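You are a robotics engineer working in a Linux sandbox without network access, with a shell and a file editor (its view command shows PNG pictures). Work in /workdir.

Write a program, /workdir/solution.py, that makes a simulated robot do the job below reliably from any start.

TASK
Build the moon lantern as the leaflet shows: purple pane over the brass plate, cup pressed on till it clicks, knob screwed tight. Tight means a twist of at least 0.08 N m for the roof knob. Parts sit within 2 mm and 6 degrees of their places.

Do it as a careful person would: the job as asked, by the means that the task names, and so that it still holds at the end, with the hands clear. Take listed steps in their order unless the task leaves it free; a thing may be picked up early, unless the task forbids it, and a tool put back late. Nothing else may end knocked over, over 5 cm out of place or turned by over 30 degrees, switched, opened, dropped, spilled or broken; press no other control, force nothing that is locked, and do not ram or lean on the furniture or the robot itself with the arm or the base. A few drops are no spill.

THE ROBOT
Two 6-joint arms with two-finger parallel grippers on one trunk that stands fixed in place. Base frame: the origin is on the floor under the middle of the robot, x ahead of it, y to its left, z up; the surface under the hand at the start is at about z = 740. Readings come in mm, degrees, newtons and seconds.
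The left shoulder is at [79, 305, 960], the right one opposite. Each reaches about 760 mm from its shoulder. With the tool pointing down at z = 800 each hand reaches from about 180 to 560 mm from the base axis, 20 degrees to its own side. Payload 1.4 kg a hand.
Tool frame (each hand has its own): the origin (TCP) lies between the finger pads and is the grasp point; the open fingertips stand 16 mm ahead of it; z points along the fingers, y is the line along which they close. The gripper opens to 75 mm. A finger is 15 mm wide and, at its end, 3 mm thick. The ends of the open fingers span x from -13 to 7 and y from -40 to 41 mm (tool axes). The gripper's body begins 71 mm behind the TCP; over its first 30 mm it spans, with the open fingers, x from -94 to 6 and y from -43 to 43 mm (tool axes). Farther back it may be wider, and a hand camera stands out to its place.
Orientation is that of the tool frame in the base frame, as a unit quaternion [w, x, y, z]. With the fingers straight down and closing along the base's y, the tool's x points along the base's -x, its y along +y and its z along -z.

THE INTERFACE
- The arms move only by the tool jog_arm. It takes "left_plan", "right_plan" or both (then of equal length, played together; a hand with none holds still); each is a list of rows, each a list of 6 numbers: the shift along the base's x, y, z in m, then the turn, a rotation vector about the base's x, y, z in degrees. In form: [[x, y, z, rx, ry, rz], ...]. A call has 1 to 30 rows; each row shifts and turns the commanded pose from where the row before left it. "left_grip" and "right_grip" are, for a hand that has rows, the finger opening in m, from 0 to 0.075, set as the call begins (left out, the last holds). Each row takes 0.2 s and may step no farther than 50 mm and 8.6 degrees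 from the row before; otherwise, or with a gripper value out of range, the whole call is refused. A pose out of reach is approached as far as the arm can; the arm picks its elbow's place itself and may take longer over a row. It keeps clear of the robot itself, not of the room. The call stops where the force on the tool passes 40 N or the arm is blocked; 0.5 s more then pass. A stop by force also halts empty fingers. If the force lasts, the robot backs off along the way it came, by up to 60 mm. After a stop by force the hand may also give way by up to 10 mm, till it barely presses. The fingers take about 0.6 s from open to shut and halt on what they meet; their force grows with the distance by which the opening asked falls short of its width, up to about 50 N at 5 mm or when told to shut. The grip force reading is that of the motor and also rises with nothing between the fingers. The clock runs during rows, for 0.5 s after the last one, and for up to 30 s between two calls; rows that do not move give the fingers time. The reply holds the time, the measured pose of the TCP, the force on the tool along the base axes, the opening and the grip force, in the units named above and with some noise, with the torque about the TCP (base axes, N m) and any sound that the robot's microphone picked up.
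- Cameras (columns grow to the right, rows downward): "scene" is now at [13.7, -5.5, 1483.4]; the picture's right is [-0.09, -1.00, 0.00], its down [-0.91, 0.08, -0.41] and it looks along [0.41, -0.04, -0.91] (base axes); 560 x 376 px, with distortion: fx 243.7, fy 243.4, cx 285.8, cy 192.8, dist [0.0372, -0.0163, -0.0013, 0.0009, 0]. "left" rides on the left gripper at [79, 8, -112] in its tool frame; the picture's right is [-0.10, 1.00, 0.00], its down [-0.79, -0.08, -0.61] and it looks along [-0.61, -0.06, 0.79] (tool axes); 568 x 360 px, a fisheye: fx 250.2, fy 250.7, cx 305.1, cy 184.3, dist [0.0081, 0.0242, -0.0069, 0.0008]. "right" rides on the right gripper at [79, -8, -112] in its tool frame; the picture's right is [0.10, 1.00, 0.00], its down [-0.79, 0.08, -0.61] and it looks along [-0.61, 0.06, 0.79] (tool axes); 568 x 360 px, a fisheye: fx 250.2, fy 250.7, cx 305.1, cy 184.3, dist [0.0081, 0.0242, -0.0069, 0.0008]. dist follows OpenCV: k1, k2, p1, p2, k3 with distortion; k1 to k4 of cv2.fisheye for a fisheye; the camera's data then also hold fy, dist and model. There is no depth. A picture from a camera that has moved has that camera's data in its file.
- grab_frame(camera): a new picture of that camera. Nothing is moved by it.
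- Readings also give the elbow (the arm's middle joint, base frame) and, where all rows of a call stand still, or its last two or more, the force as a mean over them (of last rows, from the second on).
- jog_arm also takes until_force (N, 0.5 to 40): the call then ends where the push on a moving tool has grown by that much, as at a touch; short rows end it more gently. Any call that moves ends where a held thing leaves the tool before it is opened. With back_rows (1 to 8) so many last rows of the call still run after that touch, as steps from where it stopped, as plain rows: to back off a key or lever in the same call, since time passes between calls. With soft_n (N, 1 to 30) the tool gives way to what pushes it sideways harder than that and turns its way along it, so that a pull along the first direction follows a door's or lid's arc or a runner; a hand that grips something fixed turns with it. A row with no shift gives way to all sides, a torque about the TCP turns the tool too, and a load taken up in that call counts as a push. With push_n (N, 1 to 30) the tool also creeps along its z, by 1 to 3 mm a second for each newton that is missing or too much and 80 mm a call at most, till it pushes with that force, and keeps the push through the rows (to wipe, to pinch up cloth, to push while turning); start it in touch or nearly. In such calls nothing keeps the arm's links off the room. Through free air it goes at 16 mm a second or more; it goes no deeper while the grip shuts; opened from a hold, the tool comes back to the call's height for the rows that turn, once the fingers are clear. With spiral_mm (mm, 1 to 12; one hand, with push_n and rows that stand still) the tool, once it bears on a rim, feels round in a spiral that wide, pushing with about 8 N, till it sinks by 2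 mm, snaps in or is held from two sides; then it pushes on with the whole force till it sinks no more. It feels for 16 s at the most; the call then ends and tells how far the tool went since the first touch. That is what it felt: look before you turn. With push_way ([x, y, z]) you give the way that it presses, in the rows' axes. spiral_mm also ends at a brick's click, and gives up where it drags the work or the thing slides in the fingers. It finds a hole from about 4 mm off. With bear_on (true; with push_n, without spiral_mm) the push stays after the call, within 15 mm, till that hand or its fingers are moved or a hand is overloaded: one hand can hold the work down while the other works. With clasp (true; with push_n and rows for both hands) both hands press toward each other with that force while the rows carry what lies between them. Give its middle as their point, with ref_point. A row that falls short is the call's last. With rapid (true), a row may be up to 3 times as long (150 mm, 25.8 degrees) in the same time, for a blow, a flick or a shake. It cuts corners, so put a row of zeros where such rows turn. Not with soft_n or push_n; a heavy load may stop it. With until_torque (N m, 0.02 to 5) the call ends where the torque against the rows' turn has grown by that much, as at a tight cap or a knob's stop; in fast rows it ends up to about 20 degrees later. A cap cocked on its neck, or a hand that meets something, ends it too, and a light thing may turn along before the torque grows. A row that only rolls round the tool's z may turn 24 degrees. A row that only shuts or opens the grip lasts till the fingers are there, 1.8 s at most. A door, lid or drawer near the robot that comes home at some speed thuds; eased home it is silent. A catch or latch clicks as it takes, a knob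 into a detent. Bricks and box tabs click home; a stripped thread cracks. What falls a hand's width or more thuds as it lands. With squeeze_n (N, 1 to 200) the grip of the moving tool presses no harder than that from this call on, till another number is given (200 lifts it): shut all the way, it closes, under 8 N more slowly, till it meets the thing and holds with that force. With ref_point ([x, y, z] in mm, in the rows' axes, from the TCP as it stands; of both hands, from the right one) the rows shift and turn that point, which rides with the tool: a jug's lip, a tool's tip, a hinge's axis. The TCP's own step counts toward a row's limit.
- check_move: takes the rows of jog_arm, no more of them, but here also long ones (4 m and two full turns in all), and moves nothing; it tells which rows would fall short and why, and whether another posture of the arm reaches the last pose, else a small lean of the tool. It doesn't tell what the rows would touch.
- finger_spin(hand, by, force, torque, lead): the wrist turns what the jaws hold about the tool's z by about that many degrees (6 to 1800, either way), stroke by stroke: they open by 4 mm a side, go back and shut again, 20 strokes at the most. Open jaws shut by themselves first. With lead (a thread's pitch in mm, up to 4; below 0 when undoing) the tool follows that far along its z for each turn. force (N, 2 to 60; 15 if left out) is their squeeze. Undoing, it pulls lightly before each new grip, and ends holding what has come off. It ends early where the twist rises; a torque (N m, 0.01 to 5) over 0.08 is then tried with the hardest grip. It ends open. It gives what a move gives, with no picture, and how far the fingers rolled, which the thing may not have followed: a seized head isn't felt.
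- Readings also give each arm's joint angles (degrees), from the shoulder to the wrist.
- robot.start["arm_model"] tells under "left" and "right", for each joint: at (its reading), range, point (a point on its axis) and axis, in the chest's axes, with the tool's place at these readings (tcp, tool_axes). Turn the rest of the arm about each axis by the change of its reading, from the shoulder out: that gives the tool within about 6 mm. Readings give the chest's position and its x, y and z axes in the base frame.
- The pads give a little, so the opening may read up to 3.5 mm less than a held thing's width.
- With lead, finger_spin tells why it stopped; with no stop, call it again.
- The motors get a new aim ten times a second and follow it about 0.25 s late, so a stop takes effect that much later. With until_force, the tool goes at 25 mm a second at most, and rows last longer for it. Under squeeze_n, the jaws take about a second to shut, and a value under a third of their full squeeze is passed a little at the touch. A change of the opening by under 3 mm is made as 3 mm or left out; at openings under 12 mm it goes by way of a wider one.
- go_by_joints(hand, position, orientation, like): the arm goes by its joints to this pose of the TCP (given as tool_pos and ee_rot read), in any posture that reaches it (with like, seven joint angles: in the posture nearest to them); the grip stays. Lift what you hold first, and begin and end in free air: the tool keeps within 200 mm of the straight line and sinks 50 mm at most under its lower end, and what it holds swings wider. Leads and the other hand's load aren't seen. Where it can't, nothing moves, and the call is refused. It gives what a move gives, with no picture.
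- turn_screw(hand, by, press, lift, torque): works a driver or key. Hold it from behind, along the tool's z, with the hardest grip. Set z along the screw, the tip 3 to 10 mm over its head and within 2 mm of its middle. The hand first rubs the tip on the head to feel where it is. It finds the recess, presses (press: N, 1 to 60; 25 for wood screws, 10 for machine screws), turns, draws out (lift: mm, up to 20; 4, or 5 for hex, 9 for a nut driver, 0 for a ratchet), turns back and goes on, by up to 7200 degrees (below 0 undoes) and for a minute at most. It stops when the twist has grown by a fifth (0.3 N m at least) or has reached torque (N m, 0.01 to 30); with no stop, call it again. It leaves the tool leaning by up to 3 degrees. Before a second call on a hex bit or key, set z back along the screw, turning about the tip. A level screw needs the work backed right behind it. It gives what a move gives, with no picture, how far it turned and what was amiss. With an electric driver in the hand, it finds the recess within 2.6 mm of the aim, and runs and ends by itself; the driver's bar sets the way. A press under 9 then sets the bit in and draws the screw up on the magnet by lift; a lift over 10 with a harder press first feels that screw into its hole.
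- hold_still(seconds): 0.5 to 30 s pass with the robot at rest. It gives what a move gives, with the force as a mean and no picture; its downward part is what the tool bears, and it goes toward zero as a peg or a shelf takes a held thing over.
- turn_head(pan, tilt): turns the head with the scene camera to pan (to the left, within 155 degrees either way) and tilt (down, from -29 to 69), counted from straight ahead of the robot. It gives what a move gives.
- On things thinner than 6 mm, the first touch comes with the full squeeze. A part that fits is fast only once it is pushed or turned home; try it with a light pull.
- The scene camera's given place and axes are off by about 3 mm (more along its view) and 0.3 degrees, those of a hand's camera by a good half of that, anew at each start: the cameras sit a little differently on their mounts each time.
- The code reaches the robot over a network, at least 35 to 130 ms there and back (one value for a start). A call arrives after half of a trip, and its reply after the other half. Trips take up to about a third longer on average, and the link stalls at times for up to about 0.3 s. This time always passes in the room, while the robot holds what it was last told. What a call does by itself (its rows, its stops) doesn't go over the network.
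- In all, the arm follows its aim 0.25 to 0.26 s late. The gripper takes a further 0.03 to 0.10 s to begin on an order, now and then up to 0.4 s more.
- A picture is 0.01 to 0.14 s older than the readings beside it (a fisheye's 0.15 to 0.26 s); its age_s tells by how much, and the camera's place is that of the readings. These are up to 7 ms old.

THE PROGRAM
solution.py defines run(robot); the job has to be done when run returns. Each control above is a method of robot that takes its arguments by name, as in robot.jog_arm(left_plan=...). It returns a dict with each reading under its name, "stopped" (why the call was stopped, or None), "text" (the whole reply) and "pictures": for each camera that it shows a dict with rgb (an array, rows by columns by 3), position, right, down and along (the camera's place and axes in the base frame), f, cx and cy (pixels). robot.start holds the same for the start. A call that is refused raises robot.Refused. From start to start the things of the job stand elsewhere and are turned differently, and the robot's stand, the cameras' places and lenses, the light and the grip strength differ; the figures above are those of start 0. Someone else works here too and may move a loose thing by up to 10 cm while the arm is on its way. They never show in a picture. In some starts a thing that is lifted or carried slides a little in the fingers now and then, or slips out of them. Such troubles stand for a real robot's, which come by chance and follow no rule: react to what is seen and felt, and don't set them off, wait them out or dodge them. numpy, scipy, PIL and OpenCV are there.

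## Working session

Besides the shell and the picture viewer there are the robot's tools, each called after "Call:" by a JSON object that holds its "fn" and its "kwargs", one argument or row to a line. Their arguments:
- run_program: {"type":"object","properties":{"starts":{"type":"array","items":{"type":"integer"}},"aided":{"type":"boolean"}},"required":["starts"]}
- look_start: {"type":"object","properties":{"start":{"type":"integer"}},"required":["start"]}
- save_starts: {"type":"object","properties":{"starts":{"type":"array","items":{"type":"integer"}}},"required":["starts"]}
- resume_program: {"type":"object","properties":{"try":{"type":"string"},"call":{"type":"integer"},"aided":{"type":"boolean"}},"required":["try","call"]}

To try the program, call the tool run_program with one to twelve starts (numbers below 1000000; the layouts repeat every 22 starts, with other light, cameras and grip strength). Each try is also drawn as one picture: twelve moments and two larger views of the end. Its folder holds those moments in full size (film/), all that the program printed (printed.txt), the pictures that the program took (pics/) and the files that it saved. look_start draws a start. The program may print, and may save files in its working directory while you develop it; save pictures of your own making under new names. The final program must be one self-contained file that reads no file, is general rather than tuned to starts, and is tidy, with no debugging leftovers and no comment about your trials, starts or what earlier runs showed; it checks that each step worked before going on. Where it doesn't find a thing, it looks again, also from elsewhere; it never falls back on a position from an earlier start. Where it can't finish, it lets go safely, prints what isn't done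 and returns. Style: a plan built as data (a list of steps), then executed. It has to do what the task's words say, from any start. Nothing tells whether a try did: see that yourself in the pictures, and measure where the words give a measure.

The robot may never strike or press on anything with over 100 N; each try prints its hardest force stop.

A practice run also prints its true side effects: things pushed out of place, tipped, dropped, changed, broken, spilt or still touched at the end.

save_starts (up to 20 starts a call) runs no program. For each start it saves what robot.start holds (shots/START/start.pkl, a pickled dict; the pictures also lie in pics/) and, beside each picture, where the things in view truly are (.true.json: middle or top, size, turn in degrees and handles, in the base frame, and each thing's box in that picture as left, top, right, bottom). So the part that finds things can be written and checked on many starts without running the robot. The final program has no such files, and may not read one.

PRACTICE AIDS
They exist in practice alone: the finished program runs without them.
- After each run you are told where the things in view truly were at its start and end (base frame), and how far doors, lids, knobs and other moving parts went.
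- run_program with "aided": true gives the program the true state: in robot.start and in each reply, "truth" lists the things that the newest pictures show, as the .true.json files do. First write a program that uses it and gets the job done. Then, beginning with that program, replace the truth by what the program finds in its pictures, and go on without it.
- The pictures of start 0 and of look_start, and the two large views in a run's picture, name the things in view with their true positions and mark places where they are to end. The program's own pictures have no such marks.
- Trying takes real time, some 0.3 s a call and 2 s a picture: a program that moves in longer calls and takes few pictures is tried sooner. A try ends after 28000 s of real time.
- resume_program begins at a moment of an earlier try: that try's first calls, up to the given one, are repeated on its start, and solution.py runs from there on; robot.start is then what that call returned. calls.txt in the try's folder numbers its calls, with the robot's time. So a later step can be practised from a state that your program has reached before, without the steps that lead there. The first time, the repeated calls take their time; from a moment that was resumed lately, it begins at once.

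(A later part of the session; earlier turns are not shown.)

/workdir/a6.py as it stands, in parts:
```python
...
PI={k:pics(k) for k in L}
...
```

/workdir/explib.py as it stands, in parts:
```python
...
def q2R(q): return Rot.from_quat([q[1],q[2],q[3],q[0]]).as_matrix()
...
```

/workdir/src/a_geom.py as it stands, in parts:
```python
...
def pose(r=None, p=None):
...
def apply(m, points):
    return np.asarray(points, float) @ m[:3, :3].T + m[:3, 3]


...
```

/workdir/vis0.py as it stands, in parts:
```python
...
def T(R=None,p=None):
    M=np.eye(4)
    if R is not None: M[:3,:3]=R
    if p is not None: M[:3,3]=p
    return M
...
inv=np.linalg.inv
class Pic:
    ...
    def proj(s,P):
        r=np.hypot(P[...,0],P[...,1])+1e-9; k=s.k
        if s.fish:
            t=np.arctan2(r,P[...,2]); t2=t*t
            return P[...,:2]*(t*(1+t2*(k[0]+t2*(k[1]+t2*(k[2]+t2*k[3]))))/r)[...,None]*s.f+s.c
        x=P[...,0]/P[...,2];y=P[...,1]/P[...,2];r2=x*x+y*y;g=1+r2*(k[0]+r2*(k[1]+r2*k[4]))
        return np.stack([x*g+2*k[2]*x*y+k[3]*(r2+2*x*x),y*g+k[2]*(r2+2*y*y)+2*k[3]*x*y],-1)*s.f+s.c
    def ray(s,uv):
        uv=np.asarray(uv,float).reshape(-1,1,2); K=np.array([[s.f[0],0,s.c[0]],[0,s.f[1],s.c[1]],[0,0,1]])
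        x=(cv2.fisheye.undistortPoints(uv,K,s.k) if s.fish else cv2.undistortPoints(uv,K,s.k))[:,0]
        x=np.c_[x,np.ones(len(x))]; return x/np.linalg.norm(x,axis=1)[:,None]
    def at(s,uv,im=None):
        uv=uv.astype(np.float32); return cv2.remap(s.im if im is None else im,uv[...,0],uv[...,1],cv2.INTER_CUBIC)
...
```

View /workdir/v/a.png

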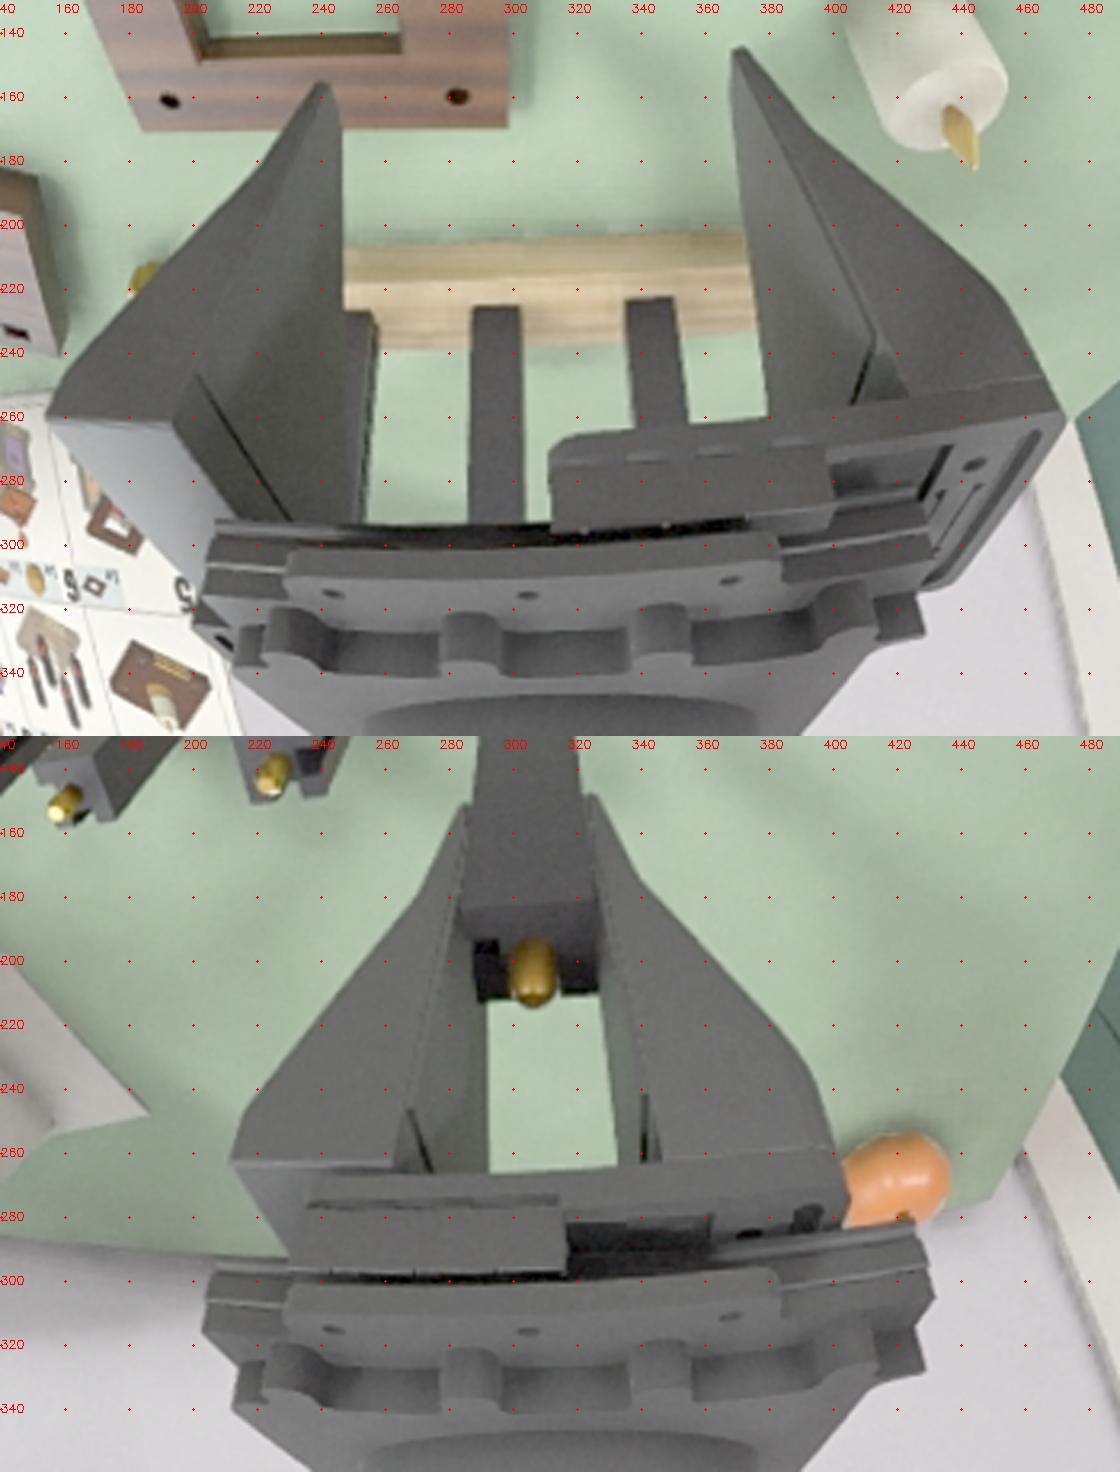

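```bash
cd /workdir; cat > a8.py <<'E'
from a6 import *
p=PI[5][28]; r=p.r; mt=inv(pose(q2R(r['left_ee_rot']),r['left_tool_pos']))@p.T; print(mt.round(3))
R=mt[:3,:3]; o=mt[:3,3]
for n,sg,a,b in [('tip',-1,(240.1,155.1),(285.4,150.4)),('tip',1,(370.8,144.2),(324.5,147.3)),('kink',-1,(221.4,181),(269.8,179.8)),('kink',1,(392,170),(339.5,175)),('out',-1,(160.8,247.6),(215.4,248)),('out',1,(452,221),(392,233.9)),('cor',-1,(153.9,260),(211.4,262)),('cor',1,(466.7,247.3),(400,258)),('pad',-1,(201.4,246),(267.6,245.8)),('pad',1,(413,236.7),(341,241))]:
    d1,d2=p.ray([a,b])@R.T; t=np.linalg.lstsq(np.c_[d1,-d2],[0,sg*27.75,0],rcond=None)[0]; print(n,sg,(o+t[0]*d1-[0,sg*37.5,0]).round(1))
for sg,w,pts in [(-1,75,[(246,168),(246.3,200),(246.5,240),(246.5,290)]),(1,75,[(367.8,152),(369,175),(373,205),(379,255)]),(-1,19.5,[(291.8,215),(292,262)]),(1,19.5,[(327,212),(332,260)])]:
    d=p.ray(pts)@R.T; print(sg,w,(o+d*((sg*w/2-o[1])/d[:,1])[:,None]).round(1).tolist())
# table edges
for s in range(22):
    st=pickle.load(open(f'shots/{s}/start.pkl','rb')); p=Pic(st['pictures']['scene'])
    X,Y=np.meshgrid(np.arange(100,1000,5.),np.arange(-800,801,5.),indexing='ij'); c=p.at(p.proj(apply(inv(p.T),np.stack([X,Y,X*0+740],-1))))
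    g=(c[...,1]>1.08*c[...,0])&(c[...,1]>1.08*c[...,2])&(c[...,1]>70)
    print(s,[ (int(X[np.argmax(g[:,j]),0])) for j in (80,100,130,160,190,220,240)],end='; ')
E
python3 a8.py
```

```text
[[-9.70000e-02 -7.87000e-01 -6.09000e-01  7.81040e+01]
 [ 9.95000e-01 -7.60000e-02 -6.00000e-02  7.88800e+00]
 [ 1.00000e-03 -6.12000e-01  7.91000e-01 -1.11978e+02]
 [ 0.00000e+00  0.00000e+00  0.00000e+00  1.00000e+00]]
tip -1 [ 6.4 -1.  14.6]
tip 1 [ 5.3  2.4 16.5]
kink -1 [ 2.6 -8.7 -5.2]
kink 1 [ 3.8  8.3 -9. ]
out -1 [  3.4 -26.2 -52.7]
out 1 [  3.7  25.  -48.2]
cor -1 [  5.4 -25.  -61.1]
cor 1 [  5.   24.5 -63.4]
pad -1 [  6.   -3.6 -53.6]
pad 1 [  5.3   4.2 -54.8]
-1 75 [[-4.1, -37.5, 16.0], [-17.1, -37.5, 0.5], [-31.0, -37.5, -19.4], [-45.4, -37.5, -45.0]]
1 75 [[2.0, 37.5, 13.3], [-10.2, 37.5, 7.0], [-20.6, 37.5, -8.2], [-35.3, 37.5, -33.0]]
-1 19.5 [[-22.7, -9.8, -9.0], [-31.1, -9.8, -36.0]]
1 19.5 [[9.9, 9.8, -42.0], [18.3, 9.8, -70.6]]
0 [205, 205, 200, 200, 265, 205, 205]; 1 [255, 255, 250, 250, 250, 250, 250]; 2 [190, 195, 195, 190, 195, 190, 190]; 3 [245, 250, 245, 245, 250, 250, 250]; 4 [245, 245, 245, 245, 245, 245, 245]; 5 [295, 290, 295, 295, 295, 295, 295]; 6 [235, 235, 235, 240, 240, 240, 240]; 7 [350, 350, 350, 350, 350, 350, 350]; 8 [290, 290, 295, 295, 295, 295, 295]; 9 [290, 295, 295, 295, 295, 295, 295]; 10 [250, 250, 250, 250, 250, 250, 250]; 11 [295, 295, 295, 295, 295, 295, 295]; 12 [340, 340, 340, 345, 345, 345, 345]; 13 [250, 250, 245, 245, 245, 245, 245]; 14 [250, 250, 250, 250, 250, 250, 250]; 15 [240, 240, 240, 240, 240, 240, 235]; 16 [295, 295, 295, 300, 300, 300, 300]; 17 [300, 300, 300, 300, 300, 300, 300]; 18 [295, 295, 295, 295, 295, 295, 295]; 19 [245, 245, 245, 245, 245, 245, 245]; 20 [185, 190, 190, 190, 190, 325, 185]; 21 [245, 245, 245, 245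, 245, 245, 245]; 
```

```bash
cd /workdir
python3 - <<'E'
from vis1 import *
import json,glob
log=pickle.load(open('runs/004_start0/log.pkl','rb'))
seen={}
for t,r,c in log:
    tr=r.get('truth') or []
    for x in (tr['things'] if isinstance(tr,dict) else tr): seen.setdefault(x['name'],x)
for f in glob.glob('shots/*/pics/*.true.json'):
    for x in json.load(open(f))['things']: seen.setdefault(x['name'],x)
for k,v in seen.items():
    if k not in('lantern base','battery candle','grooved post','lantern pane','lantern crown','lantern roof','candle cup','pane holder','post holder'): print(v)
p=Pic(pickle.load(open('shots/0/start.pkl','rb'))['pictures']['scene'])
def hit(u,z): d=p.ray(u)@p.T[:3,:3].T; return (p.T[:3,3]+d*((z-p.T[2,3])/d[:,2])[:,None]).round(0)
print('shelf',hit([(97,247),(84,369),(482,329),(250,238),(400,228)],919))
print('leaflet foot',hit([(269.3,144),(374,111.5)],740)); 
for z in(960,980,1000,1020): print(hit([(246.3,49.5),(377.5,15.7)],z).tolist())
E
```

```text
{'name': 'roof knob', 'centre': [428.0, 72.0, 754.0], 'size': [28.0, 28.0, 35.0], 'yaw': 83.0, 'tilt': 90, 'foot_top_z': [740.0, 768.0]}
{'name': 'leaflet', 'centre': [683.0, -166.0, 873.0], 'size': [420.0, 193.0, 265.0], 'yaw': -75.0, 'tilt': 0, 'foot_top_z': [740.0, 1005.0]}
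shelf [[ 173.  412.  919.]
 [ -61.  385.  919.]
 [ -66. -391.  919.]
 [ 160.   65.  919.]
 [ 152. -290.  919.]]
leaflet foot [[ 551.    5.  740.]
 [ 665. -412.  740.]]
[[757.0, 51.0, 960.0], [883.0, -401.0, 960.0]]
[[729.0, 49.0, 980.0], [850.0, -386.0, 980.0]]
[[701.0, 47.0, 1000.0], [816.0, -370.0, 1000.0]]
[[672.0, 44.0, 1020.0], [783.0, -355.0, 1020.0]]
```

View /workdir/runs/005_start0/film.png

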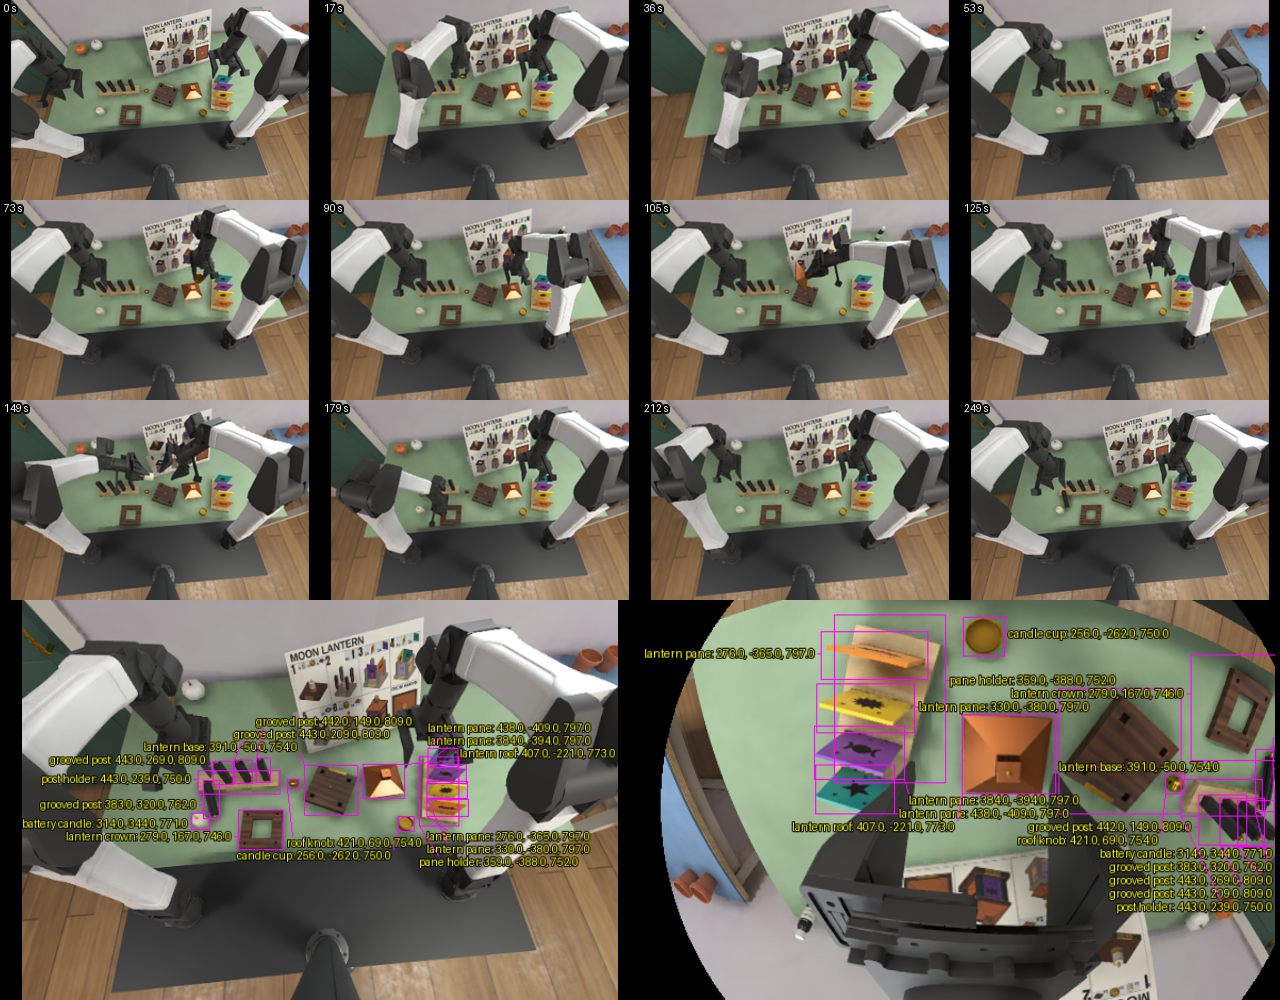

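```bash
cd /workdir; ls -la . src runs; cat src/a_geom.py
```

```text
.:
total 1724
drwxr-xr-x  8 agent agent    4096 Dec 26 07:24 .
drwxr-xr-x 22 root  root     4096 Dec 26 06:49 ..
-rw-r--r--  1 agent agent 1639881 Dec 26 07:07 a1.pkl
-rw-r--r--  1 agent agent     965 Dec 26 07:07 a1.py
-rw-r--r--  1 agent agent   11001 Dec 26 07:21 a2.pkl
-rw-r--r--  1 agent agent    1409 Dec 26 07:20 a2.py
-rw-r--r--  1 agent agent     332 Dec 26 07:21 a3.py
-rw-r--r--  1 agent agent    1620 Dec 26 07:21 a4.py
-rw-r--r--  1 agent agent    1833 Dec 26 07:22 a5.py
-rw-r--r--  1 agent agent    4594 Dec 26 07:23 a6.py
-rw-r--r--  1 agent agent     513 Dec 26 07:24 a7.py
-rw-r--r--  1 agent agent    1356 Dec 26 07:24 a8.py
-rw-r--r--  1 agent agent     186 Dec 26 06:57 crop.py
-rw-r--r--  1 agent agent    2968 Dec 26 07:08 explib.py
-rw-r--r--  1 agent agent    1560 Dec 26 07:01 kin.py
-rw-r--r--  1 agent agent     464 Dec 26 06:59 mont.py
drwxr-xr-x  2 agent agent    4096 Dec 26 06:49 pics
drwxr-xr-x  5 agent agent    4096 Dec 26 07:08 runs
drwxr-xr-x 24 agent agent    4096 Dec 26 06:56 shots
-rw-r--r--  1 agent agent    5907 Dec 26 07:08 solution.py
drwxr-xr-x  2 agent agent    4096 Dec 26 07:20 src
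drwxr-xr-x  3 agent agent    4096 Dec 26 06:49 start0
drwxr-xr-x  2 agent agent    4096 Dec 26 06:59 v
-rw-r--r--  1 agent agent    4464 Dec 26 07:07 vis0.py
-rw-r--r--  1 agent agent    3315 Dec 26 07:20 vis1.py

runs:
total 20
drwxr-xr-x 5 agent agent 4096 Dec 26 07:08 .
drwxr-xr-x 8 agent agent 4096 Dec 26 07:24 ..
drwxr-xr-x 4 agent agent 4096 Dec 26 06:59 003_start0
drwxr-xr-x 4 agent agent 4096 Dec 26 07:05 004_start0
drwxr-xr-x 4 agent agent 4096 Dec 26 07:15 005_start0

src:
total 16
drwxr-xr-x 2 agent agent 4096 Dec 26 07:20 .
drwxr-xr-x 8 agent agent 4096 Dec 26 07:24 ..
-rw-r--r-- 1 agent agent 5537 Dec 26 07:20 a_geom.py
import cv2
import numpy as np
from scipy import ndimage
from scipy.spatial import ConvexHull, cKDTree
from scipy.spatial.transform import Rotation

inv = np.linalg.inv
norm = np.linalg.norm
UP = np.array([0.0, 0.0, 1.0])
TABLE = 740.0
HANDS = ("left", "right")


# ---------------------------------------------------------------- poses (4 x 4, mm)

def unit(v):
    return v / (norm(v, axis=-1, keepdims=True) + 1e-12)


def rot(w):
    angle = float(np.sqrt(w[0] * w[0] + w[1] * w[1] + w[2] * w[2]))
    if angle < 1e-12:
        return np.eye(3)
    x, y, z = w[0] / angle, w[1] / angle, w[2] / angle
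    k = np.array([[0, -z, y], [z, 0, -x], [-y, x, 0]])
    return np.eye(3) + np.sin(angle) * k + (1 - np.cos(angle)) * k @ k


def rotvec(r):
    return Rotation.from_matrix(r).as_rotvec()


def pose(r=None, p=None):
    m = np.eye(4)
    if r is not None:
        m[:3, :3] = r
    if p is not None:
        m[:3, 3] = p
    return m


def shift(x=0.0, y=0.0, z=0.0):
    return pose(p=(x, y, z))


def turn(x=0.0, y=0.0, z=0.0):
    return pose(rot(np.radians([x, y, z])))


def twist(v):
    return pose(rot(v[3:]), v[:3])


def untwist(m):
    return np.r_[m[:3, 3], rotvec(m[:3, :3])]


def apply(m, points):
    return np.asarray(points, float) @ m[:3, :3].T + m[:3, 3]


def yaw_of(m):
    return np.degrees(np.arctan2(m[1, 0], m[0, 0]))


def tilt_of(m):
    return np.degrees(np.arccos(np.clip(m[2, 2], -1, 1)))


def wrap(angle, period=360.0):
    return (angle + period / 2) % period - period / 2


def spread(x, y, z, rx, ry, rz):
    """Standard deviations of a pose, given in mm and degrees."""
    return np.r_[x, y, z, np.radians([rx, ry, rz])]


# ---------------------------------------------------------------- shapes

def rect(a, b, z, x=0.0, y=0.0):
    return np.array([[x + i * a / 2, y + j * b / 2, z] for i, j in ((1, 1), (-1, 1), (-1, -1), (1, -1))])


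def circle(diameter, z, x=0.0, y=0.0):
    count = 40 if diameter > 15 else 16
    t = np.arange(count) * 2 * np.pi / count
    return np.c_[x + diameter / 2 * np.cos(t), y + diameter / 2 * np.sin(t), np.full(count, float(z))]


class Shape:
    """A rigid thing as convex solids, which hide what is behind them, and edges, which are looked for."""

    def __init__(self):
        self.solids, self.edges, self.corners = [], [], []

    def solid(self, *rings, colour=None):
        points = np.vstack(rings)
        planes = np.unique(ConvexHull(points).equations.round(5), axis=0)
        middle = (points.min(0) + points.max(0)) / 2
        self.solids.append((planes, middle, norm(points - middle, axis=1).max(), colour))
        self.corners.append(points)
        return self

    def outline(self, *rings, hole=False):
        """Edges of the surface through a rising stack of rings; a single ring is a mark on a top face."""
        count = len(rings[0])
        nxt = np.roll(np.arange(count), -1)
        sides = [unit(np.cross(b[nxt] - a, b - a[nxt])) * (-1 if hole else 1) for a, b in zip(rings, rings[1:])]
        top = np.tile(UP, (count, 1))
        faces = [-top] + sides + [top] if sides else [top, top]
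        for k, ring in enumerate(rings):
            for i in range(count):
                n1, n2 = faces[k][i], faces[k + 1][i]
                self.edges.append((ring[i], ring[nxt[i]], n1, n2, not sides or n1 @ n2 < 0.85))
        for k, side in enumerate(sides):
            for i in range(count):
                self.edges.append((rings[k][i], rings[k + 1][i], side[i - 1], side[i], side[i - 1] @ side[i] < 0.85))
        return self

    def body(self, *rings, colour=None):
        return self.solid(*rings, colour=colour).outline(*rings)

    def done(self, step=2.5):
        rows = []
        for k, (a, b, _, _, _) in enumerate(self.edges):
            count = max(1, int(round(norm(b - a) / step)))
            keep = range(1, count - 1) if count > 6 else range(count)
            rows += [(k, (i + 0.5) / count) for i in keep]
        self.edge = np.array([r[0] for r in rows], int)
        self.part = np.array([r[1] for r in rows])
        a, b, self.n1, self.n2, self.sharp = (np.array([e[i] for e in self.edges])[self.edge] for i in range(5))
        self.points, self.along = a + self.part[:, None] * (b - a), unit(b - a)
        self.box = np.array([np.vstack(self.corners).min(0), np.vstack(self.corners).max(0)])
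        return self

    def hit(self, eye, ends, grow=0.0):
        """For lines from eye to ends: the share of the way at which each first meets the shape, and the solid met."""
        way = ends - eye
        length = norm(way, axis=1)
        first, which = np.full(len(ends), np.inf), np.full(len(ends), -1)
        for k, (planes, middle, radius, _) in enumerate(self.solids):
            to = middle - eye
            near = np.flatnonzero(to @ to - (way @ to / length) ** 2 < (radius + 2 * abs(grow)) ** 2)
            if not len(near):
                continue
            rate = way[near] @ planes[:, :3].T
            rate[np.abs(rate) < 1e-9] = 1e-9
            t = (grow - planes[:, :3] @ eye - planes[:, 3]) / rate
            enter, leave = np.where(rate < 0, t, 0).max(1), np.where(rate > 0, t, np.inf).min(1)
            met = (enter < leave) & (enter < first[near])
            first[near[met]], which[near[met]] = enter[met], k
        return first, which

    def distance(self, points):
        """A lower bound of each point's distance from the shape; below zero inside."""
        return np.min([(points @ s[0][:, :3].T + s[0][:, 3]).max(1) for s in self.solids], axis=0)
```

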